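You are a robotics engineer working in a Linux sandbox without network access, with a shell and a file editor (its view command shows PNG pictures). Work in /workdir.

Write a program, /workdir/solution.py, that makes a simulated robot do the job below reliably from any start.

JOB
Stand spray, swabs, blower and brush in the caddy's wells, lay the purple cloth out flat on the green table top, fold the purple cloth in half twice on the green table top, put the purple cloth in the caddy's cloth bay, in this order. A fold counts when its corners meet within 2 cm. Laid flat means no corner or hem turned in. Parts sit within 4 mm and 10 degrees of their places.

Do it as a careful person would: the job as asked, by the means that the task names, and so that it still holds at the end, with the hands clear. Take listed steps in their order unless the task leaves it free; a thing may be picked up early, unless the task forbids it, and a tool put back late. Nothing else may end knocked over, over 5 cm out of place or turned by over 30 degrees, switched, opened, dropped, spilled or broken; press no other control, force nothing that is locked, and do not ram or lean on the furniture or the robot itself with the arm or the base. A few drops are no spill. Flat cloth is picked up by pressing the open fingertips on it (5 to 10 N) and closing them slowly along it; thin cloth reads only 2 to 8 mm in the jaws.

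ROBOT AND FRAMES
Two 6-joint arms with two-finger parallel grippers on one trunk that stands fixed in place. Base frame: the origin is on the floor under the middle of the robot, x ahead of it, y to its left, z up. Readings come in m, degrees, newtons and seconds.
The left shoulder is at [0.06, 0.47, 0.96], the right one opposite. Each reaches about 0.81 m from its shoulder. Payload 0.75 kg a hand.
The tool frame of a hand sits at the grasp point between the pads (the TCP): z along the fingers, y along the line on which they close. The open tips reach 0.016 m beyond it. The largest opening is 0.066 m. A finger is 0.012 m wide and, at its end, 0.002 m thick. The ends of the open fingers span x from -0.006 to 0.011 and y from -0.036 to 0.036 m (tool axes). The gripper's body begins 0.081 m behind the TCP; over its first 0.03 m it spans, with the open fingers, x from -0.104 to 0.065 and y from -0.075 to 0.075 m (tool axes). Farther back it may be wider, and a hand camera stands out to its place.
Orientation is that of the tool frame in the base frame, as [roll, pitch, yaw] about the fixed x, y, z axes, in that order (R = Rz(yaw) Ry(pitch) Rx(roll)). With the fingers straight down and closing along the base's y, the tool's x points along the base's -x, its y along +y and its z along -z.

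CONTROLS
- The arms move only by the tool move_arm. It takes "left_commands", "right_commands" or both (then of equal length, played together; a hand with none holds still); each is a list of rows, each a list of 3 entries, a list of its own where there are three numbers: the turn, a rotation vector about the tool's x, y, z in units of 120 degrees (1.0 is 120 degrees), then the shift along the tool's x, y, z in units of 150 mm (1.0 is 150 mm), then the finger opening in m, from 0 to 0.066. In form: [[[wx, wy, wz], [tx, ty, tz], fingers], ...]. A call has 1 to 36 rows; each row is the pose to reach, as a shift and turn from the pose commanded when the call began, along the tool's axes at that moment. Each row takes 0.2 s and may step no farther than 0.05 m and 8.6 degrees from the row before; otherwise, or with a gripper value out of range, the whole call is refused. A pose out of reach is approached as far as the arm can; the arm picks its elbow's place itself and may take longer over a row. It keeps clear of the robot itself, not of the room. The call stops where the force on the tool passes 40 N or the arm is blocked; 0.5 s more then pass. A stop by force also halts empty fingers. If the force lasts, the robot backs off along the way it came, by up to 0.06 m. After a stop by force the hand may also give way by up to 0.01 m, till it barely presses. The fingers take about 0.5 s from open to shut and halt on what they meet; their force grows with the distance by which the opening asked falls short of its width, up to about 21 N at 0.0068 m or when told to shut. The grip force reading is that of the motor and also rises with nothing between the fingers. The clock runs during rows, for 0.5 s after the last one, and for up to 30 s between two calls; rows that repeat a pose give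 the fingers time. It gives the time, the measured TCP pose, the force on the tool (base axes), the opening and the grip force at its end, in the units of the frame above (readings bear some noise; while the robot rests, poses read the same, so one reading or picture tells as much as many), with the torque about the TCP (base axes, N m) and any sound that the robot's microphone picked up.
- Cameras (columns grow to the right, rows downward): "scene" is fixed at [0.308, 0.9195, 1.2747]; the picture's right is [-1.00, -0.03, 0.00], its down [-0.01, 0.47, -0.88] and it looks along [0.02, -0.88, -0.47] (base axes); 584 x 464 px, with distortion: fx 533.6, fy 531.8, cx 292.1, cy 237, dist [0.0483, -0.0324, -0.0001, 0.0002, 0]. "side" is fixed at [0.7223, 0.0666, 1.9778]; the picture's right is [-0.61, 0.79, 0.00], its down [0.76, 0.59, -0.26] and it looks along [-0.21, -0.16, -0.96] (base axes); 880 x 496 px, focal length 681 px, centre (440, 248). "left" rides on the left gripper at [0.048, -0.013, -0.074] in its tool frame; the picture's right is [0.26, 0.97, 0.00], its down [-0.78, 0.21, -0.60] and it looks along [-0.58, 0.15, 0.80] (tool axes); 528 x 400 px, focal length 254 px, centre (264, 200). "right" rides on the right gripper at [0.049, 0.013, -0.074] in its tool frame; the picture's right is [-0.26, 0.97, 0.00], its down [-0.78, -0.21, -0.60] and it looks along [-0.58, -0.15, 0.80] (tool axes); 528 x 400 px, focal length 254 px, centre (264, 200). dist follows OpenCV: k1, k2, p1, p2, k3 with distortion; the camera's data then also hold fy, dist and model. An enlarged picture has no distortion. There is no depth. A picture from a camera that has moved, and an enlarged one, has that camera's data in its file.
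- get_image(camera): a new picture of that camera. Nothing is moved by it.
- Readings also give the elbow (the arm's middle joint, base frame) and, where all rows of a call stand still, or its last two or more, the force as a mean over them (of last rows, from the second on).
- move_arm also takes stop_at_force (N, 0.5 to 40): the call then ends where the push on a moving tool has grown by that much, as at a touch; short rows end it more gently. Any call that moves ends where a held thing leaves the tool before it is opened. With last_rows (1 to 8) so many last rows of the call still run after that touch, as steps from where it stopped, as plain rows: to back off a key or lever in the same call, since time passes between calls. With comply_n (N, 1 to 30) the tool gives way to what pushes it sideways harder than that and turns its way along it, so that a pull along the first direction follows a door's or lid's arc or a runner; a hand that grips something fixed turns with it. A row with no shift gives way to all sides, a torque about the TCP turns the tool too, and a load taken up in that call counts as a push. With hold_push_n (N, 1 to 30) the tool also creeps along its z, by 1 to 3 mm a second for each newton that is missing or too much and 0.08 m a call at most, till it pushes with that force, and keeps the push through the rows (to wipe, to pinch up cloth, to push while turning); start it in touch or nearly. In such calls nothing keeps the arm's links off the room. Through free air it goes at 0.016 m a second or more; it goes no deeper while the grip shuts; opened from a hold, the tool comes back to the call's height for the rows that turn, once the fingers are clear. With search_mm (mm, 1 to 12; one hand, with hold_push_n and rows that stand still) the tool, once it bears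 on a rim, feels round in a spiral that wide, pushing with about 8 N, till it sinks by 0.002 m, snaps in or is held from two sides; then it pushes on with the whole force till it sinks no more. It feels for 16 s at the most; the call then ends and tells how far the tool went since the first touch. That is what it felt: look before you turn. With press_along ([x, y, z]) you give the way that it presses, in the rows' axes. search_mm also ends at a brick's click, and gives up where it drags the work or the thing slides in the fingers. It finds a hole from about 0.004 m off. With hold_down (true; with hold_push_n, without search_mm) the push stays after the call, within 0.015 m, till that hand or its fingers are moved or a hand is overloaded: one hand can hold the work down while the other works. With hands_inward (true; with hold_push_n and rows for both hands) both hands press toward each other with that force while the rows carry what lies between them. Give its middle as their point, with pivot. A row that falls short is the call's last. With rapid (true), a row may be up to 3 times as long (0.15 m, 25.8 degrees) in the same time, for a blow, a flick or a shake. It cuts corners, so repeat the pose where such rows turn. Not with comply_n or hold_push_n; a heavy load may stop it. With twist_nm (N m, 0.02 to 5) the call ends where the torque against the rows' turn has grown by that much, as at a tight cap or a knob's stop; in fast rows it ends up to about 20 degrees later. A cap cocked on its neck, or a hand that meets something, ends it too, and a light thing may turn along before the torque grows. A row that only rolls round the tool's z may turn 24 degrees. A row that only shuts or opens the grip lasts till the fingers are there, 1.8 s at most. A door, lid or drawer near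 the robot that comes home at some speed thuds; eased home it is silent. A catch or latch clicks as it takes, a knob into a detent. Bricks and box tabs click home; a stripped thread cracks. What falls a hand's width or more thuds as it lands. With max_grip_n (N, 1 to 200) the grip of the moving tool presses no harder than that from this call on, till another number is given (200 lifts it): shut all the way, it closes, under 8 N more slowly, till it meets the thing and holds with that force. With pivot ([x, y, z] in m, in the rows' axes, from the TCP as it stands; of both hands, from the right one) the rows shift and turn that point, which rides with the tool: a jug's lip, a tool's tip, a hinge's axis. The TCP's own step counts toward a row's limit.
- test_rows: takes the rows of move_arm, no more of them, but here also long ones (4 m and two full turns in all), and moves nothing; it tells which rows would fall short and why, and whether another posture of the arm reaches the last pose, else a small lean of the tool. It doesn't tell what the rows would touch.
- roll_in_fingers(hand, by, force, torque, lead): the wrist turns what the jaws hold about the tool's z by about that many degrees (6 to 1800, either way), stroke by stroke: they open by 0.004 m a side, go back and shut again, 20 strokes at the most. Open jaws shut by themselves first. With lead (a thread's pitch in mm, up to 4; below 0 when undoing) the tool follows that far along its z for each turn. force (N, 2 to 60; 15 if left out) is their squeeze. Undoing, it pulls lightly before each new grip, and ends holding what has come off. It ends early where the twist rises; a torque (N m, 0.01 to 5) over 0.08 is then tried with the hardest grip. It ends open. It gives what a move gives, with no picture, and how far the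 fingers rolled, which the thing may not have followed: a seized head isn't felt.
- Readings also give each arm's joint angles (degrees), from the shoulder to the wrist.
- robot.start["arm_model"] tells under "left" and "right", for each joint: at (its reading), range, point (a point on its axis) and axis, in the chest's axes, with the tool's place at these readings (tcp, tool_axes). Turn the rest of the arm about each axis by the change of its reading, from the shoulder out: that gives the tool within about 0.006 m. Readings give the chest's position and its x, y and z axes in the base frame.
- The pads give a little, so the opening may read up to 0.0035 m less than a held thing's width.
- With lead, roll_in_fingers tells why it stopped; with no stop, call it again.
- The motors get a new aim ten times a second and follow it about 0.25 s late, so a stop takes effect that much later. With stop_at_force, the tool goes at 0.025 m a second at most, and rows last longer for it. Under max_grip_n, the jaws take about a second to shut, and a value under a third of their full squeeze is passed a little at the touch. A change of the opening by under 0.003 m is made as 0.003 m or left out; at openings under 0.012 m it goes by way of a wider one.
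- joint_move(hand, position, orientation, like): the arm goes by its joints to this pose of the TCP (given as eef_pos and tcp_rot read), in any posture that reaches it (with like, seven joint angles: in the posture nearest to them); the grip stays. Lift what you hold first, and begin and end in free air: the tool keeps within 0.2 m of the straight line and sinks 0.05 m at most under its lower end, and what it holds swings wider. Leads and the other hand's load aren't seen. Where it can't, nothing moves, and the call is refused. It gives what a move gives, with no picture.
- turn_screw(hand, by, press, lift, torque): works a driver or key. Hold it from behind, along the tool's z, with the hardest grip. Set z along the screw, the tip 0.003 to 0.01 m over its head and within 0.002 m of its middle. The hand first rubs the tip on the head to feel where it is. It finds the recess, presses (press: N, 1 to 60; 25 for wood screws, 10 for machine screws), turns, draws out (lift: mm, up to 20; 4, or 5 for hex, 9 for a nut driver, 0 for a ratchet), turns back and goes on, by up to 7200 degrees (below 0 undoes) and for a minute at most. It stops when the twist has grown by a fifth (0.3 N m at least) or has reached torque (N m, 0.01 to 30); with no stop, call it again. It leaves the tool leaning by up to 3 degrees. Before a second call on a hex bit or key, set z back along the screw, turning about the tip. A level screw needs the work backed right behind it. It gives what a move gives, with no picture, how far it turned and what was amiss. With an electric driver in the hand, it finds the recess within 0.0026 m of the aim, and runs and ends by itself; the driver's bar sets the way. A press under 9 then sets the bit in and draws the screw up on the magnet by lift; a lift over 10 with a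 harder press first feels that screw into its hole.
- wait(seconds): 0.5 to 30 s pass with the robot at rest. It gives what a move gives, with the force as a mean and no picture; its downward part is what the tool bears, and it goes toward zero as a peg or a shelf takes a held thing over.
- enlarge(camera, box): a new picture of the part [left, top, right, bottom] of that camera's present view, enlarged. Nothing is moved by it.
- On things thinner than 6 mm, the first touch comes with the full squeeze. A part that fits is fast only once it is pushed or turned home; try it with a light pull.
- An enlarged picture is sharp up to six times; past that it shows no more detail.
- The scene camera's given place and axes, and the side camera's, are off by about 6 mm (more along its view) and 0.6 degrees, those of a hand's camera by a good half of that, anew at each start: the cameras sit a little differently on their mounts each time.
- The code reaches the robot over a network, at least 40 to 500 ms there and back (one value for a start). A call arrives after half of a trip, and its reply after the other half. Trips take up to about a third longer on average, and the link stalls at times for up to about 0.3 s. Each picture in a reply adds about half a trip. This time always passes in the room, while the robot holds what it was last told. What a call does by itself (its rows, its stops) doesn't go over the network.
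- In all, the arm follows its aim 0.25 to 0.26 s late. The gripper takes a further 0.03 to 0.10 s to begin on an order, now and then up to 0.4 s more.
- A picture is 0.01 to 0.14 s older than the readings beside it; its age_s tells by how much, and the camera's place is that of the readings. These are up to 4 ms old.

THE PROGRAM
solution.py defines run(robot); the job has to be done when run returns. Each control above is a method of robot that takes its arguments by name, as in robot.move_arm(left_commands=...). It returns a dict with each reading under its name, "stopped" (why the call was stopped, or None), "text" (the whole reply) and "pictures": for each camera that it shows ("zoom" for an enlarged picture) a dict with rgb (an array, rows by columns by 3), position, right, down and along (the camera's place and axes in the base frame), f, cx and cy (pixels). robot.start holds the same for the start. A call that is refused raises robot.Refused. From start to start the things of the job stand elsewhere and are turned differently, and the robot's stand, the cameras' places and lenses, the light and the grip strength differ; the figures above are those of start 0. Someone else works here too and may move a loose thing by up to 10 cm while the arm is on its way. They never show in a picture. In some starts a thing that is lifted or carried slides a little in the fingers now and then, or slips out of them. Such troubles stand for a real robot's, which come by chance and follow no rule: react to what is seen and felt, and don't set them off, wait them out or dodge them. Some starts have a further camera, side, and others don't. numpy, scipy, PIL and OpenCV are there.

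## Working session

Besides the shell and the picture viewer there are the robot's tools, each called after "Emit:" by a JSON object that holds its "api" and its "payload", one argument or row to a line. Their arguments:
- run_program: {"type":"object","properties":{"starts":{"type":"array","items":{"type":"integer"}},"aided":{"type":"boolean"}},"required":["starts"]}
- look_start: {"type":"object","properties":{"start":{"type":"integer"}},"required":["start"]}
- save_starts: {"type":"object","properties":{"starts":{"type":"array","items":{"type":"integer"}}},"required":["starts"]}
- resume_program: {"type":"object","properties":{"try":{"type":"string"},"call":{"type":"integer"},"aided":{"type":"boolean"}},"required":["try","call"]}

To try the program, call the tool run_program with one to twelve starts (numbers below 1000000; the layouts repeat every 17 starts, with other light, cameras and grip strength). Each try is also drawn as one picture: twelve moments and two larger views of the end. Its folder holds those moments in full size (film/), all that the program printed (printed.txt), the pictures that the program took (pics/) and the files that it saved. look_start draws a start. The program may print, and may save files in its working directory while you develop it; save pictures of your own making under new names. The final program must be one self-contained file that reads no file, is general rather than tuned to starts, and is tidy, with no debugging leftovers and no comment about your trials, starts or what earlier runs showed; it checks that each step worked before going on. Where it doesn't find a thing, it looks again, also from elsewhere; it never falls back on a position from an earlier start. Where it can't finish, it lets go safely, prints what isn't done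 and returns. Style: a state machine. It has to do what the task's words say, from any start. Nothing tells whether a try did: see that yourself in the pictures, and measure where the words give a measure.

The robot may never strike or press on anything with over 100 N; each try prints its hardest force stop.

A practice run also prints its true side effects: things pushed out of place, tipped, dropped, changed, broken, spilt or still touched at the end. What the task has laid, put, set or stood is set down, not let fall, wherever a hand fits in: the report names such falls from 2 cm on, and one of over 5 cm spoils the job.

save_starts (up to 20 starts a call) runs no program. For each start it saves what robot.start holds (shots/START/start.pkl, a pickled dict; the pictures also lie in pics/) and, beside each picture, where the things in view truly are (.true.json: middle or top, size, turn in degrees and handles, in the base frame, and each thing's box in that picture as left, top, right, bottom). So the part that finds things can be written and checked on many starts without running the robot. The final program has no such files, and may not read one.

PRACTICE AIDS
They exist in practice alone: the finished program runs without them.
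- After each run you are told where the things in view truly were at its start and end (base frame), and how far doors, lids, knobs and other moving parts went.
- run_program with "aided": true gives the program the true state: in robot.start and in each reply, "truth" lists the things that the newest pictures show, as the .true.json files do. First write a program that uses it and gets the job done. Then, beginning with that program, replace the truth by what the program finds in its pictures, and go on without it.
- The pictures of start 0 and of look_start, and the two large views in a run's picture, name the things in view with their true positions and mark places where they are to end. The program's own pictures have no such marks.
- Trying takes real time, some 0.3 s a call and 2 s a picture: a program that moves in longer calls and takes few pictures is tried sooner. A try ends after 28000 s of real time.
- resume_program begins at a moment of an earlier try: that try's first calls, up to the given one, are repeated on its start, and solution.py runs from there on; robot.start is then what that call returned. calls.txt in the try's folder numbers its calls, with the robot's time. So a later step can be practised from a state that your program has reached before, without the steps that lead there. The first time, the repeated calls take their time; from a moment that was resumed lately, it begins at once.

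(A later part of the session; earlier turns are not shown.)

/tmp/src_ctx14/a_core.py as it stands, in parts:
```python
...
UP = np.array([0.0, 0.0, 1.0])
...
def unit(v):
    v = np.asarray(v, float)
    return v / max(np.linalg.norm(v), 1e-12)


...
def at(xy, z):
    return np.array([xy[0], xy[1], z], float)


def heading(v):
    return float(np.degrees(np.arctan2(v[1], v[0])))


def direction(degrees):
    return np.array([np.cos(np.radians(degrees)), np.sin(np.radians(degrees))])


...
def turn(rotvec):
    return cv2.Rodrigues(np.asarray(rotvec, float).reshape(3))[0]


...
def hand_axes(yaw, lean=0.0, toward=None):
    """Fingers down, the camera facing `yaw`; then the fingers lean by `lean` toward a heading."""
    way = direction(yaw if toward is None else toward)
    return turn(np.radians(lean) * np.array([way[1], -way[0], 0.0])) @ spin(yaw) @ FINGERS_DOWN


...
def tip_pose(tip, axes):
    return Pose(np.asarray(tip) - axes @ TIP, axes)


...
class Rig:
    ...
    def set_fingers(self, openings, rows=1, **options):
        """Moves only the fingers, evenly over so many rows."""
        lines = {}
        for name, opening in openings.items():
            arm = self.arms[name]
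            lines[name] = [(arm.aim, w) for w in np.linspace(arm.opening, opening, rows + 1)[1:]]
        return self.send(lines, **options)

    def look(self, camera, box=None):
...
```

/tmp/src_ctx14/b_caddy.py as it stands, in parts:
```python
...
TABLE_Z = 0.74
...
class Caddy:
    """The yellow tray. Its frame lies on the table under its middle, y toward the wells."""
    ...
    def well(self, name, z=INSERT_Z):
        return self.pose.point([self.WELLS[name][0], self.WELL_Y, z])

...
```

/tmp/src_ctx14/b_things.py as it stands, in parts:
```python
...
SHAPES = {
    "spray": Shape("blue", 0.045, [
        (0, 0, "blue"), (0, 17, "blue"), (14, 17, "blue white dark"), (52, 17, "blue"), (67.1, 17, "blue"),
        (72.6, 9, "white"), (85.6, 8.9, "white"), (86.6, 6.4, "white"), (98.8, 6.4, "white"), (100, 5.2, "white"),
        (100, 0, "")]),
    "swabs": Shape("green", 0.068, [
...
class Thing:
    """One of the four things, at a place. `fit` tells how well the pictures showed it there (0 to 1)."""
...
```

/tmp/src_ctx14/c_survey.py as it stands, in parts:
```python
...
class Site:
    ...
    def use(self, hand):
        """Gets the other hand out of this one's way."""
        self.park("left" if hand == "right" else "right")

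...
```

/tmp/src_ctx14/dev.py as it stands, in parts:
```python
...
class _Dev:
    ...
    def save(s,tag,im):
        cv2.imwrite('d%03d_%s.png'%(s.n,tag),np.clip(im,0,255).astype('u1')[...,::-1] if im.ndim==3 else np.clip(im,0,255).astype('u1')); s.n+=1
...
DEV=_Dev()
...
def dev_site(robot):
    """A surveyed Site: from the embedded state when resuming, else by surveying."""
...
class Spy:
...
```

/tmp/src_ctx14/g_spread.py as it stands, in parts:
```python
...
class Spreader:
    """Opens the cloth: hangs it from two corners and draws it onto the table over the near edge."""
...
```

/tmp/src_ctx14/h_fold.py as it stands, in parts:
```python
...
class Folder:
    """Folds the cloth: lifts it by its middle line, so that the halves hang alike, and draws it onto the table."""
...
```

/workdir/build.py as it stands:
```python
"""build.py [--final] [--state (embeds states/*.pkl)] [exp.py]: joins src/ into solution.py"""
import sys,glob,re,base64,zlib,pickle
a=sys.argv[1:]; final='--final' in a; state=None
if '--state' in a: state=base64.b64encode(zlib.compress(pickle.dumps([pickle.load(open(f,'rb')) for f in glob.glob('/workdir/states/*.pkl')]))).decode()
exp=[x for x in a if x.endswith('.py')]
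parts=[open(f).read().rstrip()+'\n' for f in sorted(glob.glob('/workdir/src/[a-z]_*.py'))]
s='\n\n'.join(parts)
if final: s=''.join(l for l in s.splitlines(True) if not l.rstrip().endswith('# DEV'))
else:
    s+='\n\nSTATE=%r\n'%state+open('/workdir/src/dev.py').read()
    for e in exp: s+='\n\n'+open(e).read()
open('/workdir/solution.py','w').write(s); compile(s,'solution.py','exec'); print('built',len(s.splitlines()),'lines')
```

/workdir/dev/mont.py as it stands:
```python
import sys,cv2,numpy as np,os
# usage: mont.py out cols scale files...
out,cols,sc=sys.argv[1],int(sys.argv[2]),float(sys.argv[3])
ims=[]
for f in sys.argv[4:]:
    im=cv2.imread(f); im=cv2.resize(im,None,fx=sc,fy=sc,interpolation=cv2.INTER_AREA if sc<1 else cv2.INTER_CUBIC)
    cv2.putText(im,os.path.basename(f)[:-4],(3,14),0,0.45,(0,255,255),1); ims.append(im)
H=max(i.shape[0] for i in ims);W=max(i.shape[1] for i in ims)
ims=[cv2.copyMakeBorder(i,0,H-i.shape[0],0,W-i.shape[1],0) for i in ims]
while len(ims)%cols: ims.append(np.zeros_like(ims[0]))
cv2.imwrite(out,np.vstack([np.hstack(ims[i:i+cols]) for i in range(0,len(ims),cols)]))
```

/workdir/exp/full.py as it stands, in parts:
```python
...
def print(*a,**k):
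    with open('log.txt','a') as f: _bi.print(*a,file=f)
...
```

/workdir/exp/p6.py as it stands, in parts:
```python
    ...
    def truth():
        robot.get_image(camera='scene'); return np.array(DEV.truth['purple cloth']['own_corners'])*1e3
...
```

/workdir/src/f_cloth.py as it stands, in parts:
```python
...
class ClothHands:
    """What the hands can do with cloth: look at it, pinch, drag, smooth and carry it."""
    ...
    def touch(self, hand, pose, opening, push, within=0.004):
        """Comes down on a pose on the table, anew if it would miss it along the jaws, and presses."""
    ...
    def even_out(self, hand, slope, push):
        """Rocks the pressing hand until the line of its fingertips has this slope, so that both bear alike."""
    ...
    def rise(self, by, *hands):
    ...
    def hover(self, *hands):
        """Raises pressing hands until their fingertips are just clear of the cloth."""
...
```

```bash
cd /workdir; sed -n 1,439p src/a_core.py
```

```text
"""Stands four things in a caddy's wells, then spreads a cloth, folds it twice and puts it in the caddy's bay.

The hands' cameras do the seeing. Pictures of the caddy first tell how far off the arms' readings are;
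after that, places are in the base frame, in metres and degrees. The class Job is the state machine.
"""
import collections
import contextlib
import copy
import functools
import itertools
import re

import cv2
import numpy as np
from scipy import ndimage
from scipy.optimize import least_squares, minimize
from scipy.spatial.transform import Rotation

UP = np.array([0.0, 0.0, 1.0])
FINGERS_DOWN = np.diag([-1.0, 1.0, -1.0])
OPEN = 0.066
TIP = np.array([0.003, 0.0, 0.016])     # midway between the fingertips, tool frame
HANDS = ("left", "right")


class Trouble(Exception):
    """A step did not work."""


class GiveUp(Exception):
    """The job cannot be finished."""


# ------------------------------------------------------------------ geometry

def unit(v):
    v = np.asarray(v, float)
    return v / max(np.linalg.norm(v), 1e-12)


def norm(v):
    return float(np.linalg.norm(v))


def at(xy, z):
    return np.array([xy[0], xy[1], z], float)


def heading(v):
    return float(np.degrees(np.arctan2(v[1], v[0])))


def direction(degrees):
    return np.array([np.cos(np.radians(degrees)), np.sin(np.radians(degrees))])


def wrap(degrees, period=360.0):
    return (degrees + period / 2) % period - period / 2


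def turn(rotvec):
    return cv2.Rodrigues(np.asarray(rotvec, float).reshape(3))[0]


def rotvec_of(matrix):
    return Rotation.from_matrix(matrix).as_rotvec()


def swing(a, b):
    """The least turn that takes direction a to direction b."""
    return turn(unit(np.cross(a, b)) * np.arccos(np.clip(unit(a) @ unit(b), -1, 1)))


def spin(degrees):
    return turn(UP * np.radians(degrees))


def hand_axes(yaw, lean=0.0, toward=None):
    """Fingers down, the camera facing `yaw`; then the fingers lean by `lean` toward a heading."""
    way = direction(yaw if toward is None else toward)
    return turn(np.radians(lean) * np.array([way[1], -way[0], 0.0])) @ spin(yaw) @ FINGERS_DOWN


def lean_and_yaw(axes):
    """Splits a hand's orientation into its lean (a level rotation vector) and its yaw."""
    lean = unit(np.cross(-UP, axes[:, 2])) * np.arccos(np.clip(-axes[2, 2], -1, 1))
    return lean, heading((turn(-lean) @ axes @ FINGERS_DOWN)[:, 0])


def steeper(axes, most):
    """The axes, leaning by no more than so many degrees."""
    lean, yaw = lean_and_yaw(axes)
    return turn(unit(lean) * min(norm(lean), np.radians(most))) @ hand_axes(yaw)


class Pose:
    def __init__(self, p, R):
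        self.p, self.R = np.array(p, float), np.array(R, float)

    def __matmul__(self, other):
        return Pose(self.p + self.R @ other.p, self.R @ other.R)

    def inverse(self):
        return Pose(-self.R.T @ self.p, self.R.T)

    def point(self, local):
        return self.p + np.asarray(local) @ self.R.T

    def local(self, point):
        return (np.asarray(point) - self.p) @ self.R

    def shifted(self, by):
        return Pose(self.p + by, self.R)

    @property
    def tip(self):
        return self.point(TIP)


def tip_pose(tip, axes):
    return Pose(np.asarray(tip) - axes @ TIP, axes)


class View:
    """A picture with the pose of the camera that took it."""

    def __init__(self, picture):
        self.rgb = np.asarray(picture["rgb"])
        u, _, v = np.linalg.svd(np.array([picture[k] for k in ("right", "down", "along")], float).T)
        self.pose = Pose(picture["position"], u @ v)
        self.f = float(picture["f"])
        self.centre = np.array([picture["cx"], picture["cy"]]) - 0.5
        self.hidden = np.zeros(self.rgb.shape[:2], bool)
        self.paints = None

    def placed(self, pose):
        other = copy.copy(self)
        other.pose = pose
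        return other

    def nudged(self, x):
        return self.placed(Pose(self.pose.p + x[:3], turn(x[3:6]) @ self.pose.R))

    def project(self, points):
        d = self.pose.local(points)
        return self.centre + self.f * d[..., :2] / np.maximum(d[..., 2:], 1e-3)

    def rays(self, pixels):
        d = (np.asarray(pixels, float) - self.centre) / self.f
        return np.concatenate([d, np.ones(d.shape[:-1] + (1,))], -1) @ self.pose.R.T

    def on_plane(self, pixels, z):
        d = self.rays(pixels)
        return self.pose.p + d * (z - self.pose.p[2]) / np.minimum(d[..., 2:], -1e-3)

    def sample(self, image, points, outside=0.0):
        q = np.clip(self.project(points), -1e4, 1e4).astype(np.float32)
        return cv2.remap(np.asarray(image, np.float32), q[..., 0], q[..., 1], cv2.INTER_LINEAR,
                         borderValue=outside)


def shares(rgb, blur=0.8):
    """The red, green and blue share of every pixel, and its brightness."""
    f = cv2.GaussianBlur(rgb.astype(np.float32), (0, 0), blur)
    total = f.sum(2) + 9
    return (f[..., 0] + 3) / total, (f[..., 1] + 3) / total, (f[..., 2] + 3) / total, f.max(2)


def is_green(rgb):
    r, g, b, _ = shares(rgb)
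    return (g - r > 0.035) & (g - b > 0.015)


def is_yellow(rgb):
    r, g, b, _ = shares(rgb)
    return (r - b > 0.16) & (g > 0.6 * r) & (r > g) & (g - b > 0.1)


class Probes:
    """Short lines in a picture, across the points of a model's outline."""

    def __init__(self, view, points, tangents, inward, reach):
        self.q = view.project(points)
        self.t = view.project(points + 1e-4 * tangents) - self.q
        self.t /= np.maximum(np.linalg.norm(self.t, axis=1, keepdims=True), 1e-9)
        n = np.c_[-self.t[:, 1], self.t[:, 0]]
        self.normals = n * np.sign(((view.project(points + 1e-4 * inward) - self.q) * n).sum(1))[:, None]
        self.s = np.arange(-reach - 2, reach + 2.01, 0.5)
        self.free = self.read(np.float32(view.hidden), 0, 1).max(1) == 0

    def read(self, image, aside=0, outside=0, way=cv2.INTER_LINEAR):
        where = (self.q + aside * self.t)[:, None] + self.s[:, None] * self.normals[:, None]
        where = np.clip(where, -1e4, 1e4).astype(np.float32)
        return cv2.remap(image, where[..., 0], where[..., 1], way, borderValue=outside)

    def slope(self, image):
        """How the image rises inward along each line, per pixel."""
        profile = sum(self.read(image, aside) for aside in (-1, 0, 1)) / 3
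        return 2 * ndimage.gaussian_filter1d(profile, 1.4, axis=1, order=1)

    def edges(self, strength, least, weight=1.0):
        """Which lines have a peak of strength, and the pixels of these peaks."""
        k, i = np.arange(len(self.q)), np.clip(3 + (strength * weight)[:, 3:-3].argmax(1), 4, len(self.s) - 5)
        a, b, c = strength[k, i - 1], strength[k, i], strength[k, i + 1]
        offset = self.s[i] + 0.5 * np.clip(0.5 * (a - c) / np.minimum(a - 2 * b + c, -1e-6), -1, 1)
        return self.free & (b > least) & (b >= a) & (b >= c), self.q + offset[:, None] * self.normals


# ------------------------------------------------------------------ the arms

class Arm:
    """Kinematics of one arm, with the errors of its joints and of its camera's mount."""

    LENGTH, HAND = 0.601, 0.2
    # one sigma of: six joint offsets, the give of four joints under weight, camera shift and turn
    SPREAD = np.r_[[0.025] * 6, 0.003, 0.005, 0.012, 0.012, [0.004] * 3, [0.006] * 3]

    def __init__(self, name, start):
        model = start["arm_model"][name]
        self.name = name
        self.moving = [i for i, (low, high) in enumerate(model["range"]) if high > low]
        chest = Pose(start["chest position"], np.eye(3))
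        self.axes = np.array([unit(model["axis"][i]) for i in self.moving])
        self.points = chest.point([model["point"][i] for i in self.moving])
        self.rest = np.radians(model["at"])[self.moving]
        self.limits = np.radians(model["range"])[self.moving]
        u, _, v = np.linalg.svd(np.array(model["tool_axes"]).T)
        self.tool = Pose(chest.point(model["tcp"]), u @ v)
        self.shoulder = self.points[1]
        self.errors = np.zeros(len(self.SPREAD))
        self.note(start)
        self.aim = self.read
        self.pressed = False    # after pressing, the command lies some way beyond the aim
        self.opening = OPEN
        self.mount = self.read.inverse() @ View(start["pictures"][name]).pose

    def note(self, reply):
        self.q = np.radians(reply[self.name + "_joint angles"])[self.moving]
        self.read = Pose(reply[self.name + "_eef_pos"],
                         Rotation.from_euler("xyz", reply[self.name + "_tcp_rot"], degrees=True).as_matrix())
        self.width = reply[self.name + "_gripper_width"]
        self.squeeze = reply[self.name + "_finger_force"]
        self.force = np.array(reply[self.name + "_ft_force"])

    def chain(self, q):
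        """The joints' axes and points and the tool's pose at these angles."""
        R, t, axes, points = np.eye(3), np.zeros(3), [], []
        for axis, point, angle in zip(self.axes, self.points, q - self.rest):
            axes.append(R @ axis)
            points.append(R @ point + t)
            step = turn(axis * angle)
            t, R = t + R @ (point - step @ point), R @ step
        return np.array(axes), np.array(points), Pose(t, R) @ self.tool

    def weight_torques(self, q):
        axes, points, tool = self.chain(q)
        masses = [(0.8, (points[1] + points[2]) / 2, 1), (0.7, (points[2] + points[4]) / 2, 2),
                  (0.8, tool.point([0, 0, -0.12]), 4)]
        return np.array([sum(-9.81 * m * ((c[1] - p[1]) * a[0] - (c[0] - p[0]) * a[1])
                             for m, c, last in masses if j <= last)
                         for j, (a, p) in enumerate(zip(axes, points)) if 1 <= j <= 4])

    def joint_errors(self, q, errors):
        return errors[:6] + np.r_[0, errors[6:10] * self.weight_torques(q), 0]

    def correction(self, q, errors=None):
        """The motion that takes the tool from where it is read to where it is."""
        errors = self.errors if errors is None else errors
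        return self.chain(q + self.joint_errors(q, errors))[2] @ self.chain(q)[2].inverse()

    def camera(self, q, read_camera, errors=None):
        errors = self.errors if errors is None else errors
        return self.correction(q, errors) @ read_camera @ Pose(errors[10:13], turn(errors[13:16]))

    @property
    def pose(self):
        return self.correction(self.q) @ self.read

    def bearing(self, point):
        return heading(np.asarray(point)[:2] - self.shoulder[:2])

    def solve(self, pose, seed=None):
        """The joint readings at which the tool truly has this pose, or None."""
        if seed is None:
            q = self.rest.copy()
            q[0] += np.radians(wrap(self.bearing(pose.p) - self.bearing(self.tool.p))) * self.axes[0, 2]
            yaw = wrap(lean_and_yaw(pose.R)[1] - self.bearing(pose.p))
            q[5] = np.radians(yaw) * np.sign(self.axes[5, 2])
        else:
            q = seed + self.joint_errors(seed, self.errors)
        for _ in range(40):
            axes, points, tool = self.chain(q)
            miss = np.r_[pose.p - tool.p, 0.2 * rotvec_of(pose.R @ tool.R.T)]
            if norm(miss) < 2e-5:
                return q - self.joint_errors(q, self.errors)
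            jacobian = np.c_[np.cross(axes, tool.p - points), 0.2 * axes].T
            step = np.linalg.solve(jacobian.T @ jacobian + 2e-5 * np.eye(6), jacobian.T @ miss)
            q = q + step * min(1.0, 0.4 / norm(step))
        return None

    def spans(self, pose):
        return norm(pose.point([0, 0, -self.HAND]) - self.shoulder) <= self.LENGTH

    def posture(self, pose, margin):
        """The joint readings for a pose if they keep so many degrees from their stops, else None."""
        q = self.solve(pose) if self.spans(pose) else None
        slack = np.radians(margin)
        return q if q is not None and np.all((q > self.limits[:, 0] + slack) & (q < self.limits[:, 1] - slack)) else None

    def between(self, a, b, share):
        """The pose part of the way from a to b; the wrist never turns through its stops."""
        (lean_a, yaw_a), (lean_b, yaw_b) = lean_and_yaw(a.R), lean_and_yaw(b.R)
        yaw_a = self.bearing(a.p) + wrap(yaw_a - self.bearing(a.p))
        yaw_b = self.bearing(b.p) + wrap(yaw_b - self.bearing(b.p))
        R = turn(lean_a + share * (lean_b - lean_a)) @ spin(yaw_a + share * (yaw_b - yaw_a)) @ FINGERS_DOWN
        return self.drawn_in(tip_pose(a.tip + share * (b.tip - a.tip), R))

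    def drawn_in(self, pose):
        """The pose, or the nearest one at the same height that the arm is long enough for."""
        wrist = pose.point([0, 0, -self.HAND]) - self.shoulder
        spare = np.sqrt(max(self.LENGTH ** 2 - wrist[2] ** 2, 0.01)) - norm(wrist[:2])
        return pose.shifted(at(min(spare, 0) * unit(wrist[:2]), 0))

    def steps_needed(self, a, b, step, degrees):
        marks = [self.between(a, b, s).R for s in np.linspace(0, 1, 5)]
        angle = 4 * max(np.degrees(norm(rotvec_of(m.T @ n))) for m, n in zip(marks, marks[1:]))
        return int(np.ceil(max(norm(b.p - a.p) / step, angle / degrees, 1e-6)))


class Rig:
    """Moves the hands and takes pictures, in true coordinates."""

    def __init__(self, robot):
        self.robot, self.start = robot, robot.start
        self.arms = {name: Arm(name, robot.start) for name in HANDS}
        self.reply = robot.start

    def note(self, reply):
        self.reply = reply
        for arm in self.arms.values():
            arm.note(reply)
        return reply

    def send(self, rows, **options):
        """One call. rows: for each hand a list of (pose as read, finger opening). Returns why it stopped, if it did."""
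        commands = {}
        for name, line in rows.items():
            aim = self.arms[name].aim
            commands[name + "_commands"] = [
                [(np.degrees(rotvec_of(aim.R.T @ pose.R)) / 120).tolist(), (aim.local(pose.p) / 0.15).tolist(),
                 float(np.clip(opening, 0, OPEN))] for pose, opening in line]
        try:
            reply = self.note(self.robot.move_arm(**commands, **options))
        except self.robot.Refused as refusal:
            raise Trouble(f"a move was refused ({refusal})")
        stopped = reply["stopped"]
        for name, line in rows.items():
            arm = self.arms[name]
            arm.aim, arm.opening = line[-1]
            arm.pressed |= "hold_push_n" in options
            if not stopped and not arm.pressed and norm(arm.read.p - arm.aim.p) > 0.045:
                stopped = f"the {name} hand fell short"
                DEV.show("   !! short", arm.read.p, arm.aim.p, reply["text"][:300])  # DEV
        for name in rows if stopped else ():
            self.arms[name].aim = self.arms[name].read
        return stopped

    def follow(self, paths, step=0.04, openings=None, rest=0, **options):
        """Takes the hands through their waypoints together. Returns why it stopped, if it did."""
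        pace = 3 if options.get("rapid") else 1
        here = {name: self.aimed(name) for name in paths}
        seeds = {name: self.arms[name].q for name in paths}
        marks = [{name: self.arms[name].aim for name in paths}]
        for leg in zip(*paths.values()):
            goals = dict(zip(paths, leg))
            count = max(self.arms[n].steps_needed(here[n], goals[n], step, 7.5 * pace) for n in paths)
            for i in range(1, count + 1):
                for name in paths:
                    arm = self.arms[name]
                    seeds[name] = arm.solve(arm.between(here[name], goals[name], i / count), seeds[name])
                    if seeds[name] is None or abs(seeds[name][5]) > arm.limits[5, 1]:
                        raise Trouble(f"the {name} hand's way leads out of its reach")
                poses = {name: self.arms[name].chain(seeds[name])[2] for name in paths}
                marks += self.short_steps(marks[-1], poses, pace)
            here = goals
        marks = marks[1:] + marks[-1:] * rest
        for first in range(0, len(marks), 36):
            stopped = self.send({name: [(mark[name], (openings or {}).get(name, self.arms[name].opening))
                                        for mark in marks[first:first + 36]] for name in paths}, **options)
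            if stopped:
                return stopped
        for arm in map(self.arms.get, paths):
            if arm.pressed:
                arm.aim, arm.pressed = arm.read, False
        return None

    @staticmethod
    def short_steps(a, b, pace):
        """Rows from the poses a to the poses b, none longer than a row may be."""
        turns = {name: rotvec_of(b[name].R @ a[name].R.T) for name in a}
        count = 1 + int(max(max(norm(b[n].p - a[n].p) / 0.049, norm(turns[n]) / 0.148) for n in a) / pace)
        return [{name: Pose(a[name].p + share * (b[name].p - a[name].p), turn(share * turns[name]) @ a[name].R)
                 for name in a} for share in np.arange(1, count + 1) / count]

    def aimed(self, name):
        arm = self.arms[name]
        return arm.correction(arm.q) @ arm.aim

    def go(self, name, *poses, opening=None, **options):
        return self.follow({name: poses}, openings=None if opening is None else {name: opening}, **options)

    def settle(self, name, pose, within=0.002, tries=3):
        """Corrects the hand until it rests at the pose."""
        arm = self.arms[name]
        for _ in range(tries):
            if norm(arm.pose.tip - pose.tip) < within and norm(rotvec_of(arm.pose.R.T @ pose.R)) < 0.012:
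                break
            arm.aim = arm.read
            self.go(name, pose)

    def set_fingers(self, openings, rows=1, **options):
        """Moves only the fingers, evenly over so many rows."""
        lines = {}
        for name, opening in openings.items():
            arm = self.arms[name]
            lines[name] = [(arm.aim, w) for w in np.linspace(arm.opening, opening, rows + 1)[1:]]
        return self.send(lines, **options)

    def look(self, camera, box=None):
        if box is None:
            view = View(self.robot.get_image(camera=camera)["pictures"][camera])
        else:
            view = View(self.robot.enlarge(camera=camera, box=[int(v) for v in box])["pictures"]["zoom"])
        if camera in self.arms:
            arm = self.arms[camera]
            view.arm, view.q, view.read, view.width = arm, arm.q, view.pose, arm.width
            view.pose = arm.camera(arm.q, view.read)
            view.hand = view.pose @ (arm.mount @ Pose(arm.errors[10:13], turn(arm.errors[13:16]))).inverse()
        return view
```

```bash
cd /workdir; cat src/c_survey.py
```

```text
# ------------------------------------------------------------------ getting to know the place

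# points on the outside of a gripper, tool frame
HAND_BODY = np.array([[x, y, z] for x, y, z in
                      [(0.065, 0.0, -0.075), (0.03, 0.075, -0.081), (0.03, -0.075, -0.081), (-0.04, 0.075, -0.081),
                       (-0.04, -0.075, -0.081), (-0.104, 0.03, -0.081), (-0.104, -0.03, -0.081),
                       (-0.14, 0.03, -0.14), (-0.14, -0.03, -0.14), (-0.11, 0.0, -0.2), (0.04, 0.0, -0.14),
                       (0.04, 0.0, -0.2)]])


@functools.lru_cache(64)
def hand_skin(opening):
    """Points all over the fingers and the lower side of a gripper, tool frame."""
    back = np.linspace(0, 0.097, 9)
    fingers = [np.c_[x, side * y, 0.016 - back] for side in (-1, 1)
               for x in (-0.006 - 0.15 * back, 0.011 + 0.15 * back)
               for y in (opening / 2 + 0 * back, opening / 2 + 0.003 + 0.36 * back)]
    rail = [(x, y, -0.081) for x in np.linspace(-0.04, 0.03, 5) for y in np.linspace(-0.075, 0.075, 11)]
    bracket = [(x, y, -0.081) for x in np.linspace(-0.104, -0.055, 4) for y in np.linspace(-0.03, 0.03, 5)]
    camera = [(x, y, -0.068) for x in (0.04, 0.055, 0.068) for y in np.linspace(-0.036, 0.036, 5)]
    return np.concatenate(fingers + [rail, bracket, camera, HAND_BODY])


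class Site:
    """What is known of the place, and the free moves within it."""

    SAFE_Z = TABLE_Z + 0.19
    STAND_X, STAND_Z = 0.18, 0.833      # the front and the top of the plate that the arms stand on

    def __init__(self, rig):
        self.rig, self.arms = rig, rig.arms
        self.caddy = self.table = None
        self.plain = {hand: View(rig.start["pictures"][hand]) for hand in HANDS}
        self.fingers = {}
        self.views = []
        self.things = {}
        self.balance = {hand: np.ones(3, np.float32) for hand in HANDS}

    def look(self, hand, around=None):
        """A picture from the hand, enlarged to the given points if there are any."""
        arm = self.arms[hand]
        box = None
        if around is not None:
            pixels = self.plain[hand].placed(arm.camera(arm.q, arm.read @ arm.mount)).project(around)
            size = np.array(self.plain[hand].rgb.shape[1::-1])
            half = np.clip((np.ptp(pixels, axis=0) / size).max(), 0.2, 1.0) * size / 2
            middle = np.clip((pixels.min(0) + pixels.max(0)) / 2, half, size - half)
            box = np.r_[middle - half, middle + half]
        view = self.rig.look(hand, box)
        view.balance = self.balance[hand]
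        if hand in self.fingers:
            fingers = np.uint8(self.fingers[hand])
            if view.width < OPEN - 0.003:
                cv2.fillConvexPoly(fingers, cv2.convexHull(cv2.findNonZero(fingers)), 1)
            scale = view.f / self.plain[hand].f
            shift = view.centre - scale * self.plain[hand].centre
            view.hidden = cv2.warpAffine(fingers, np.c_[scale * np.eye(2), shift],
                                         view.rgb.shape[1::-1], flags=cv2.INTER_NEAREST) > 0
        return view

    def clear_of_walls(self, pose, gap=0.015):
        body = pose.point(HAND_BODY)
        if self.table is None:
            return body[:, 0].max() < self.caddy.pose.p[0] + 0.22
        return body[:, 0].max() < self.table.high[0] - gap and body[:, 1].min() > self.table.low[1] + gap

    def clear_of_stand(self, pose, opening, gap=0.01):
        body = pose.point(hand_skin(opening))
        return bool(np.all((body[:, 0] > self.STAND_X + gap) | (body[:, 2] > self.STAND_Z + gap)))

    def reaches(self, hand, pose, margin):
        """Whether the arm gets to the pose, with the back of its elbow off the side wall."""
        q = self.arms[hand].posture(pose, margin)
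        if q is None or self.table is None:
            return q is not None
        joints = self.arms[hand].chain(q)[1]
        return joints[2, 1] - 0.11 * unit((joints[4] - joints[2])[:2])[1] > self.table.low[1] + 0.02

    def allows(self, hand, *poses, opening=OPEN, margin=3.0):
        return all(self.clear_of_walls(pose) and self.clear_of_stand(pose, opening) and self.reaches(hand, pose, margin)
                   for pose in poses)

    def room(self, points, but=None):
        """How far the points keep from the caddy and from the things."""
        local = self.caddy.pose.local(points)
        tray = np.linalg.norm(np.maximum(abs(local) - [*Caddy.HALF, Caddy.INSERT_Z], 0), axis=1).min()
        return min([tray] + [thing.gap(points) for name, thing in self.things.items() if name != but])

    def move(self, hand, *poses, **options):
        stopped = self.rig.go(hand, *poses, **options)
        if stopped:
            raise Trouble(f"the {hand} hand was stopped on its way ({stopped})")
        arm = self.arms[hand]
        if norm(arm.read.p - arm.aim.p) > 0.035:
            arm.aim = arm.read
            raise Trouble(f"the {hand} hand did not get where it was sent")

    def travel(self, hand, pose, opening=None, height=SAFE_Z, step=0.045):
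        """Goes to the pose, by way of a safe height."""
        arm, here = self.arms[hand], self.rig.aimed(hand)
        way = []
        if norm(here.tip[:2] - pose.tip[:2]) > 0.03:
            for end in (here, pose):
                if end.tip[2] < height - 0.01:
                    way.append(arm.drawn_in(end.shifted(UP * (height - end.tip[2]))))
        self.move(hand, *way, pose, opening=opening, step=step)

    def park(self, hand):
        tip = [0.33, 0.44 * np.sign(self.arms[hand].shoulder[1]), TABLE_Z + 0.3]
        if norm(self.arms[hand].pose.tip - tip) > 0.03:
            self.travel(hand, tip_pose(tip, hand_axes(0)), opening=OPEN)

    def use(self, hand):
        """Gets the other hand out of this one's way."""
        self.park("left" if hand == "right" else "right")

    def viewpoint(self, hand, target, yaw, lean, distance):
        """A pose from which the hand's camera shows the target beyond the fingertips."""
        axes = hand_axes(yaw, lean)
        line = unit([-0.3, 0.0, 1.0])
        return Pose(target - axes @ (self.arms[hand].mount.p + distance * line), axes)

    def survey(self):
        """Finds caddy and table, and learns from the caddy how far off the arms' readings are."""
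        self.caddy = self.find_caddy()
        sightings, corners = [], {}
        for hand in HANDS:
            self.use(hand)
            views = []
            for pose in self.caddy_viewpoints(hand):
                self.travel(hand, pose)
                views.append(self.look(hand))
            fingers = finger_pixels(views)
            self.fingers[hand] = ndimage.binary_dilation(fingers, iterations=3)
            corners[hand] = (views[0], finger_corners(self.arms[hand], views[0], fingers))
            green = np.median(np.concatenate([view.rgb[is_green(view.rgb)] for view in views]), axis=0)
            self.balance[hand] = np.float32(TABLE_TINT / green)
            for view in views:
                view.hidden, view.balance = self.fingers[hand], self.balance[hand]
            if hand == "left":
                self.caddy = Caddy.search(views) or self.caddy
            fits = [fit for fit in (self.caddy.align(v, Caddy.WELLS) for v in views) if fit]
            if len(fits) < 4:
                raise Trouble(f"the {hand} camera did not see the caddy well")
            sightings += fits
            self.views += views
        self.caddy = calibrate(self.arms, self.caddy, sightings, corners)
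        self.refresh_views()
        fits = [fit for fit in (self.caddy.align(v, Caddy.WELLS, rough=False) for v in self.views) if fit]
        self.caddy = calibrate(self.arms, self.caddy, fits, corners)
        self.refresh_views()
        DEV.show("calib", len(sightings), len(fits), self.caddy.place)  # DEV
        DEV.show("calib miss", np.array([np.median(abs(m(v.placed(v.arm.camera(v.q, v.read)), self.caddy))) for v, m in fits]))  # DEV
        for tip, yaw in (([0.3, -0.25, 0.36], 10), ([0.3, -0.38, 0.36], -40)):
            self.travel("right", tip_pose(np.add(tip, UP * TABLE_Z), hand_axes(yaw)))
            self.views.append(self.look("right"))
        self.table = Table(self.views, self.caddy)
        [DEV.view("survey", v) for v in self.views]  # DEV
        DEV.show("table", self.table.low, self.table.high)  # DEV

    def refresh_views(self):
        for view in self.views:
            view.pose = view.arm.camera(view.q, view.read)

    def find_caddy(self):
        caddy = Caddy.search(list(self.plain.values()))
        if caddy is None:
            for hand in HANDS:
                self.park(hand)
            height, width = self.rig.start["pictures"]["scene"]["rgb"].shape[:2]
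            caddy = Caddy.search([self.rig.look("scene", (0, 0, width, height))])
        if caddy is None:
            raise Trouble("the caddy was not found")
        return caddy

    def caddy_viewpoints(self, hand):
        """Poses from which the hand sees the caddy, as different from each other as they can be."""
        arm, poses = self.arms[hand], []
        target = self.caddy.pose.p
        for swing in range(-80, 81, 20):
            for lean in (-15, 0, 15, 30, 45):
                for distance in (0.29, 0.35, 0.42, 0.5):
                    pose = self.viewpoint(hand, target, arm.bearing(target) + swing, lean, distance)
                    if (pose.tip[2] > self.SAFE_Z - 0.02 and pose.p[0] > 0.27 and abs(pose.p[1]) < 0.4
                            and pose.p[1] * np.sign(arm.shoulder[1]) > -0.12 and self.allows(hand, pose)):
                        poses.append(pose)
        if len(poses) < 5:
            raise Trouble(f"the {hand} hand cannot get a view of the caddy")
        angles = np.array([arm.solve(pose) for pose in poses]) * [2, 2, 2, 1.5, 1.5, 0.7]
        chosen = [int(np.argmax(np.linalg.norm(angles - angles.mean(0), axis=1)))]
        while len(chosen) < min(8, len(poses)):
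            chosen.append(int(np.linalg.norm(angles[:, None] - angles[chosen], axis=2).min(1).argmax()))
        return [poses[i] for i in sorted(chosen)]
```

```bash
cd /workdir; cat > exp/q0.py <<'E'
def q_setup(robot):
    robot=Spy(robot); site=dev_site(robot); DEV.t0=_time.time()
    for n in SHAPES: site.things[n]=Thing(n,site.caddy.well(n,Caddy.FLOOR_Z))
    H=ClothHands(site); F=Folder(Spreader(H)); robot.get_image(camera='scene')
    C=DEV.mine(site,DEV.truth['purple cloth']['own_corners'])
    return robot,site,H,F,C
def q_true(site):
    return (DEV.mine(site,DEV.truth['purple cloth']['own_corners'])*1e3-[0,0,740]).round().astype(int).tolist()
def q_close(site,hand,tag,r=.045):
    a=site.arms[hand]; t=a.pose.tip
    v=site.look(hand,t+np.array([[r,r,0],[-r,-r,0],[r,-r,0],[-r,r,0]])*.75)
    DEV.save(tag,np.clip(v.rgb*1.4,0,255)); print('  ',tag,'w %.4f'%a.width,(t*1e3-[0,0,740]).round(1),'slope %.3f'%a.pose.R[2,1],a.force,q_true(site))
E
cat > exp/q1.py <<'E'
BITE,AROUND,TILT,PUSH=.04,.05,.0025,8
def run(robot):
    robot,site,H,F,C=q_setup(robot); print(q_true(site))
    near=C[[0,3],:2].mean(0); far=C[[1,2],:2].mean(0); inward=unit(far-near); left=direction(heading(inward)+90)
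    place=near+.016*left+(BITE-AROUND/2)*inward
    R=turn(TILT/AROUND*np.cross(at(inward,0),UP))@hand_axes(heading(inward)+90,10)
    pose=tip_pose(at(place,TABLE_Z),R); h='right'; a=site.arms[h]
    site.use(h); H.touch(h,pose,AROUND,PUSH,.002); H.even_out(h,pose.R[2,1],PUSH); q_close(site,h,'touch')
    for w in (.042,.034,.025,.015):
        site.rig.set_fingers({h:w},rows=1); q_close(site,h,'w%d'%(w*1e3))
    H.hover(h); q_close(site,h,'hover')
    site.rig.set_fingers({h:0},rows=2); q_close(site,h,'shut')
    H.rise(.02,h); q_close(site,h,'up20')
    H.rise(.03,h); q_close(site,h,'up50')
    print('real %.1f'%((_time.time()-DEV.t0)/60))
E
python3 build.py --state exp/q0.py exp/q1.py
```

```text
built 2955 lines
```

Emit:
{"api": "resume_program", "payload": {
  "try": "051_start11",
  "call": 246,
  "aided": true
}}

```text
start 11: the program ran to its end; ended at 458 s after 24 calls; force stops 0; side effects: cc cloth is still touched; picture: runs/079_start11/film.png
truly, at the start (base frame, m): blue spray bottle middle [0.338, 0.325, 0.79], turned -48.0 degrees; white swab pot middle [0.332, 0.181, 0.777], turned 66.0 degrees; red dust blower middle [0.379, -0.07, 0.794], turned -85.0 degrees; dusting brush middle [0.318, 0.401, 0.793], turned 159.0 degrees; purple cloth middle [0.555, -0.207, 0.755], its own corners [[0.555, -0.087, 0.741], [0.498, -0.162, 0.741], [0.531, -0.348, 0.745], [0.63, -0.185, 0.741]], 26% lying open; green table top top [0.536, -0.108, 0.74], turned 90.0 degrees; caddy's cloth bay top [0.5, 0.126, 0.744], turned -90.0 degrees; yellow cleaning caddy middle [0.5, 0.19, 0.753], turned -90.0 degrees
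truly, at the end (base frame, m): blue spray bottle middle [0.578, 0.324, 0.794], turned -112.0 degrees; white swab pot middle [0.528, 0.324, 0.781], turned 91.0 degrees; red dust blower middle [0.471, 0.324, 0.798], turned -46.0 degrees; dusting brush middle [0.422, 0.324, 0.797], turned 151.0 degrees; purple cloth middle [0.442, -0.097, 0.748], its own corners [[0.314, -0.172, 0.791], [0.593, -0.16, 0.742], [0.608, -0.156, 0.741], [0.315, -0.163, 0.787]], 47% lying open; green table top top [0.536, -0.108, 0.74], turned 90.0 degrees; caddy's cloth bay top [0.501, 0.125, 0.744], turned -90.0 degrees; yellow cleaning caddy middle [0.501, 0.19, 0.753], turned -90.0 degrees
[[304, -166, 2], [611, -150, 2], [624, -147, 1], [306, -163, 1]]
      miss right [ 0.8 -1.5 -0.5] -0.008
   touch w 0.0498 [ 318.3 -146.8    3.6] slope -0.053 [-2.5 -2.4 10.4] [[304, -166, 3], [611, -150, 2], [624, -147, 1], [306, -163, 1]]
   w42 w 0.0423 [ 314.5 -146.7    3. ] slope -0.045 [-4.7 -4.7 14.5] [[298, -165, 3], [607, -152, 2], [620, -149, 1], [303, -163, 1]]
   w34 w 0.0341 [ 316.1 -146.4    3.1] slope -0.048 [-2.6 -1.5 11.7] [[297, -165, 2], [600, -156, 2], [613, -153, 1], [300, -163, 1]]
   w25 w 0.0243 [ 315.9 -146.6    3.1] slope -0.052 [-2.7 -1.9 11.7] [[302, -164, 2], [599, -157, 2], [612, -154, 1], [303, -162, 1]]
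   w15 w 0.0144 [ 318.  -146.1    3.5] slope -0.053 [-1.4  0.  10.3] [[307, -163, 1], [596, -158, 2], [608, -155, 1], [308, -157, 0]]
      hover [-1.6 -2.9  1.1]
      hover [-0.3 -2.9  2.2]
   hover w 0.0143 [ 317.7 -148.9    5.7] slope -0.033 [-1.8 -3.6 -1. ] [[307, -166, 6], [596, -158, 2], [608, -155, 1], [309, -159, 3]]
   shut w 0.0021 [ 317.5 -147.5    6. ] slope -0.031 [-3.  -1.8  1. ] [[315, -167, 7], [596, -158, 2], [608, -155, 1], [316, -158, 3]]
   up20 w 0.0021 [ 315.4 -150.4   19.6] slope -0.021 [-0.2 -0.3 -5.5] [[313, -170, 21], [596, -157, 2], [608, -155, 1], [314, -161, 17]]
   up50 w 0.0021 [ 315.1 -150.3   49.8] slope -0.020 [-0.6 -0.5 -5.7] [[312, -170, 51], [591, -157, 2], [606, -153, 1], [313, -161, 47]]
real 1.7
```

```bash
cd /workdir; cat dev/show.sh; dev/show.sh 079_start11 3 1.0
```

```text
#!/bin/bash
# show.sh run_dir cols scale [glob]
python3 /workdir/dev/mont.py /workdir/dev/m.png $2 $3 $(ls /workdir/runs/$1/${4:-d*}.png)
```

View /workdir/dev/m.png

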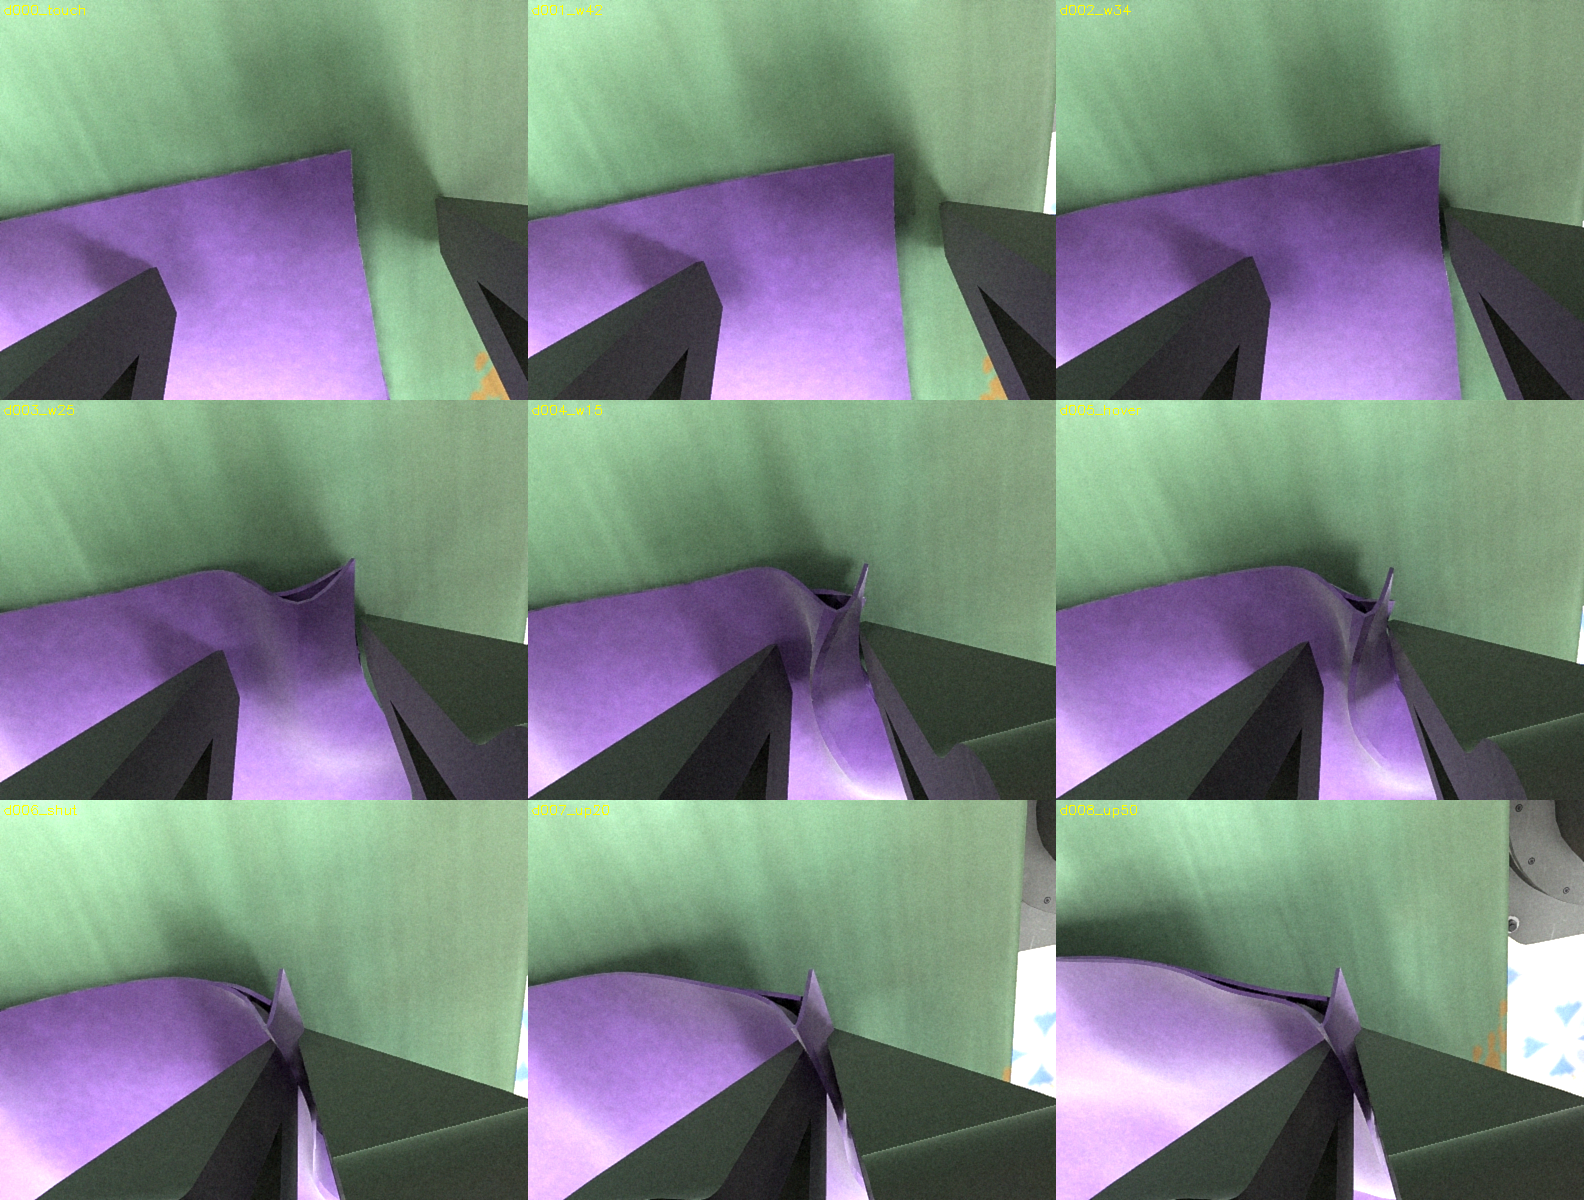

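```bash
cd /workdir; for r in 053 054 055 056 061 063; do echo "== $r"; grep -v "miss\|hover\|sure" runs/${r}_start11/printed.txt | cut -c1-210 | head -16; done
```

```text
== 053
  snap 0 p [[0.33, -0.185, 0.741], [0.565, -0.19, 0.741], [0.587, -0.186, 0.741], [0.322, -0.175, 0.741]] 0.45 0.785 {}
{} tilt 0.26 -> 0.06 tip [1.4 1.8 3.4] shift [1.9 0.2 0. ] width 0.0033 0.003 real 78
    #0 [ 304. -166.    2.] moved [ 34. -17.  -1.]
    #3 [ 306. -163.    1.] moved [ 23. -10.   0.]
    #1 [ 611. -150.    2.] moved [-34. -24.  -1.]
    #2 [ 624. -147.    1.] moved [-26. -22.   0.]
  snap 1 p [[0.364, -0.198, 0.741], [0.524, -0.205, 0.741], [0.548, -0.206, 0.741], [0.349, -0.188, 0.741]] 0.41 0.811 {}
{'tilt': 0.7} tilt 0.13 -> 0.84 tip [1.  1.3 3.7] shift [-1.4  2.2 -0.4] width 0.0023 0.0023 real 47
    #3 [ 321. -173.    1.] moved [ 32. -11.   0.]
    #0 [ 334. -185.    1.] moved [34. -8.  0.]
    #1 [ 561. -187.    1.] moved [-30.  -8.   0.]
    #2 [ 584. -184.    1.] moved [-29. -12.   0.]
  snap 2 p [[0.385, -0.209, 0.742], [0.479, -0.213, 0.741], [0.514, -0.219, 0.741], [0.366, -0.198, 0.741]] 0.38 0.785 {}
{'tilt': -0.7} tilt 0.62 -> -0.58 tip [2.2 1.3 3.9] shift [ 2.9 -0.1 -0.6] width 0.0027 0.0022 real 74
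    #3 [ 349. -186.    1.] moved [18. -9.  0.]
    #0 [ 364. -196.    1.] moved [26. -9.  0.]
== 054
Traceback (most recent call last):
  File "solution.py", line 2690, in run
    H.pressing('right',[((0,0),w) for w in np.linspace(gap,0,T.get('rows',4)+1)[1:]],push)
    ~~~~~~~~~~^^^^^^^^^^^^^^^^^^^^^^^^^^^^^^^^^^^^^^^^^^^^^^^^^^^^^^^^^^^^^^^^^^^^^^^^^^^^
  File "solution.py", line 1890, in pressing
    raise Trouble(f"the {hand} hand was stopped on the cloth ({stopped})")
== 055
{'dx': -0.09, 'tilt': 2.5, 'push': 5} tilt 2.41 -> 2.41 tip [-0.2  0.3  2.3] shift [1.9 1.6 0.4] width 0.002 0.0019 real 56
    #0 [ 304. -166.    2.] moved [ 23. -15.   1.]
    #3 [ 306. -163.    1.] moved [ 19. -12.   0.]
    #1 [ 611. -150.    2.] moved [-9. -8.  0.]
    #2 [ 624. -147.    1.] moved [-12. -10.   0.]
{'dx': 0.09, 'tilt': 1, 'push': 8} tilt 1.17 -> 1.17 tip [0.7 0.6 2.9] shift [3.  3.8 0.9] width 0.0023 0.0022 real 54
    #0 [ 306. -191.    1.] moved [-4. -0.  0.]
    #3 [ 308. -188.    1.] moved [-5.  1.  0.]
    #1 [ 592. -167.    2.] moved [ 1. -5. 11.]
    #2 [ 603. -165.    1.] moved [-10.  -4.   8.]
{'dx': 0, 'tilt': 2, 'push': 8, 'gap': 0.05} tilt 2.37 -> 2.17 tip [-0.2  1.9  2.7] shift [ 2.2  1.7 -0. ] width 0.0066 0.0065 real 73
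    #0 [ 298. -191.    1.] moved [-2. -8.  0.]
    #3 [ 301. -186.    1.] moved [-5. -4.  0.]
    #1 [ 591. -189.    1.] moved [  2. -10.   0.]
    #2 [ 596. -180.    2.] moved [ 1. -9.  1.]
  snap 6 end [[0.297, -0.21, 0.741], [0.592, -0.22, 0.741], [0.597, -0.21, 0.742], [0.297, -0.201, 0.741]] 0.47 0.756 {}
== 056
inspect call 2 real 0.0
   scan d000 area 0.51  open 0.5 [[304, -166, 2], [611, -150, 2], [624, -147, 1], [306, -163, 1]]
     sheet [151, 317, 156, 317] fill 1.01 lacks [2, -1, 0, 0] raised [1, 2, 2, 1] at [310, -165] pairs [4, 13, 305, 307, 318, 321]
fold call 11 real 0.4
   edge left [-0.2  0.3  4.7] yaw 3 lean 20
         [ -2.3 -11.4   8.2] 0.0018
   edge right [-2.6 -2.5  2.7] yaw 2 lean 3
         [-6.3  9.6 12.8] 0.0019
  snap 1 up [[0.432, -0.167, 0.787], [0.491, -0.16, 0.79], [0.54, -0.055, 0.741], [0.38, -0.046, 0.741]] 0.19 0.919 {}
   widths [0.0018, 0.0019]
  snap 2 down [[0.278, -0.176, 0.741], [0.333, -0.177, 0.741], [0.25, -0.016, 0.705], [0.245, -0.064, 0.705]] 0.33 0.781 {}
inspect call 33 real 2.7
   scan d003 area 0.34  open 0.34 [[275, -174, 1], [331, -175, 1], [250, -14, -37], [246, -61, -38]]
spread call 41 real 3.0
inspect call 47 real 3.7
   scan d004 area 0.36  open 0.36 [[326, -172, 1], [382, -176, 1], [279, -17, 1], [279, -64, 2]]
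== 061
inspect call 2 real 0.0
   scan d000 area 0.51  open 0.5 [[304, -166, 2], [611, -150, 2], [624, -147, 1], [306, -163, 1]]
     sheet [151, 317, 156, 317] fill 1.01 lacks [2, -1, 0, 0] raised [1, 2, 2, 1] at [310, -165] pairs [4, 13, 305, 307, 318, 321]
fold call 11 real 0.3
   ridge (array([ 2.8, -4.2,  6.2]), 'yaw -88 lean 30 slope 0.001', array([-4.8,  4.7, 10.8])) (array([2.4, 1.9, 6.6]), 'yaw 92 lean 30 slope 0.004', array([-1.9, -1.8,  8.9]))
         (array([ 2.9, -5.5,  5.8]), 0.0026, array([ 2.6, -2.3,  9.5])) (array([3.2, 1.8, 6.2]), 0.0067, array([-0.4, -1.2, 10. ]))
  snap 1 ridge [[0.337, -0.165, 0.741], [0.592, -0.152, 0.742], [0.607, -0.149, 0.741], [0.325, -0.152, 0.741]] 0.43 0.769 {}
  snap 2 up [[0.448, -0.151, 0.77], [0.468, -0.139, 0.775], [0.463, -0.135, 0.756], [0.447, -0.132, 0.757]] 0.07 0.926 {}
   widths [0.0026, 0.0023]
  snap 3 down [[0.297, -0.161, 0.741], [0.307, -0.148, 0.741], [0.29, -0.144, 0.741], [0.285, -0.145, 0.743]] 0.23 0.784 {}
inspect call 33 real 3.1
   scan d004 area 0.27  open 0.27 [[295, -160, 1], [306, -146, 1], [289, -142, 1], [283, -144, 3]]
     sheet [152, 164, 172, 158] fill 1.00 lacks [6, 9, 9, 3] raised [5, 2, 1, 4] at [288, -154] pairs [7, 17, 18, 19, 20, 23]
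== 063
inspect call 2 real 0.0
   scan d000 area 0.51  open 0.5 [[304, -166, 2], [611, -150, 2], [624, -147, 1], [306, -163, 1]]
     sheet [152, 316, 155, 317] fill 1.01 lacks [2, -1, 0, 1] raised [1, 2, 2, 2] at [311, -164] pairs [4, 13, 305, 307, 318, 321]
fold call 10 real 0.3
   ridge (array([ 2.1, -3.2,  6.2]), 'yaw -88 lean 30 slope 0.002', array([-3.1,  3.8, 11.2])) (array([3.5, 2.2, 6.6]), 'yaw 92 lean 30 slope 0.001', array([-6.6, -3.8, 10.7]))
  snap 1 ridge [[0.339, -0.172, 0.742], [0.59, -0.153, 0.742], [0.604, -0.153, 0.741], [0.342, -0.169, 0.741]] 0.42 0.768 {}
         (array([-7.2,  3.4, 10.4]), 0.0136, array([ 4.2, -4. , -5.8])) (array([-2.3, -2.1,  9.4]), 0.0135, array([ 4.6,  2.5, -4.2]))
         (array([-6.6,  2.7, 11.7]), 0.0026, array([11.5, -9.5,  0.2])) (array([-2.5, -2.2,  9.9]), 0.0026, array([5.4, 4.2, 0. ]))
  snap 2 ridge [[0.334, -0.17, 0.742], [0.588, -0.146, 0.742], [0.604, -0.143, 0.741], [0.336, -0.168, 0.741]] 0.43 0.771 {}
  snap 3 up [[0.448, -0.169, 0.771], [0.47, -0.157, 0.777], [0.465, -0.15, 0.756], [0.451, -0.165, 0.771]] 0.05 0.926 {}
   widths [0.0026, 0.0026]
  snap 4 down [[0.301, -0.17, 0.742], [0.313, -0.16, 0.741], [0.293, -0.155, 0.741], [0.302, -0.168, 0.741]] 0.21 0.788 {}
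inspect call 39 real 3.5
   scan d005 area 0.27  open 0.26 [[299, -168, 2], [311, -158, 1], [291, -153, 1], [300, -166, 1]]
     sheet [157, 158, 161, 164] fill 1.01 lacks [1, 1, 5, 5] raised [4, 3, 2, 1] at [299, -165] pairs [2, 14, 16, 16, 17, 21]
```

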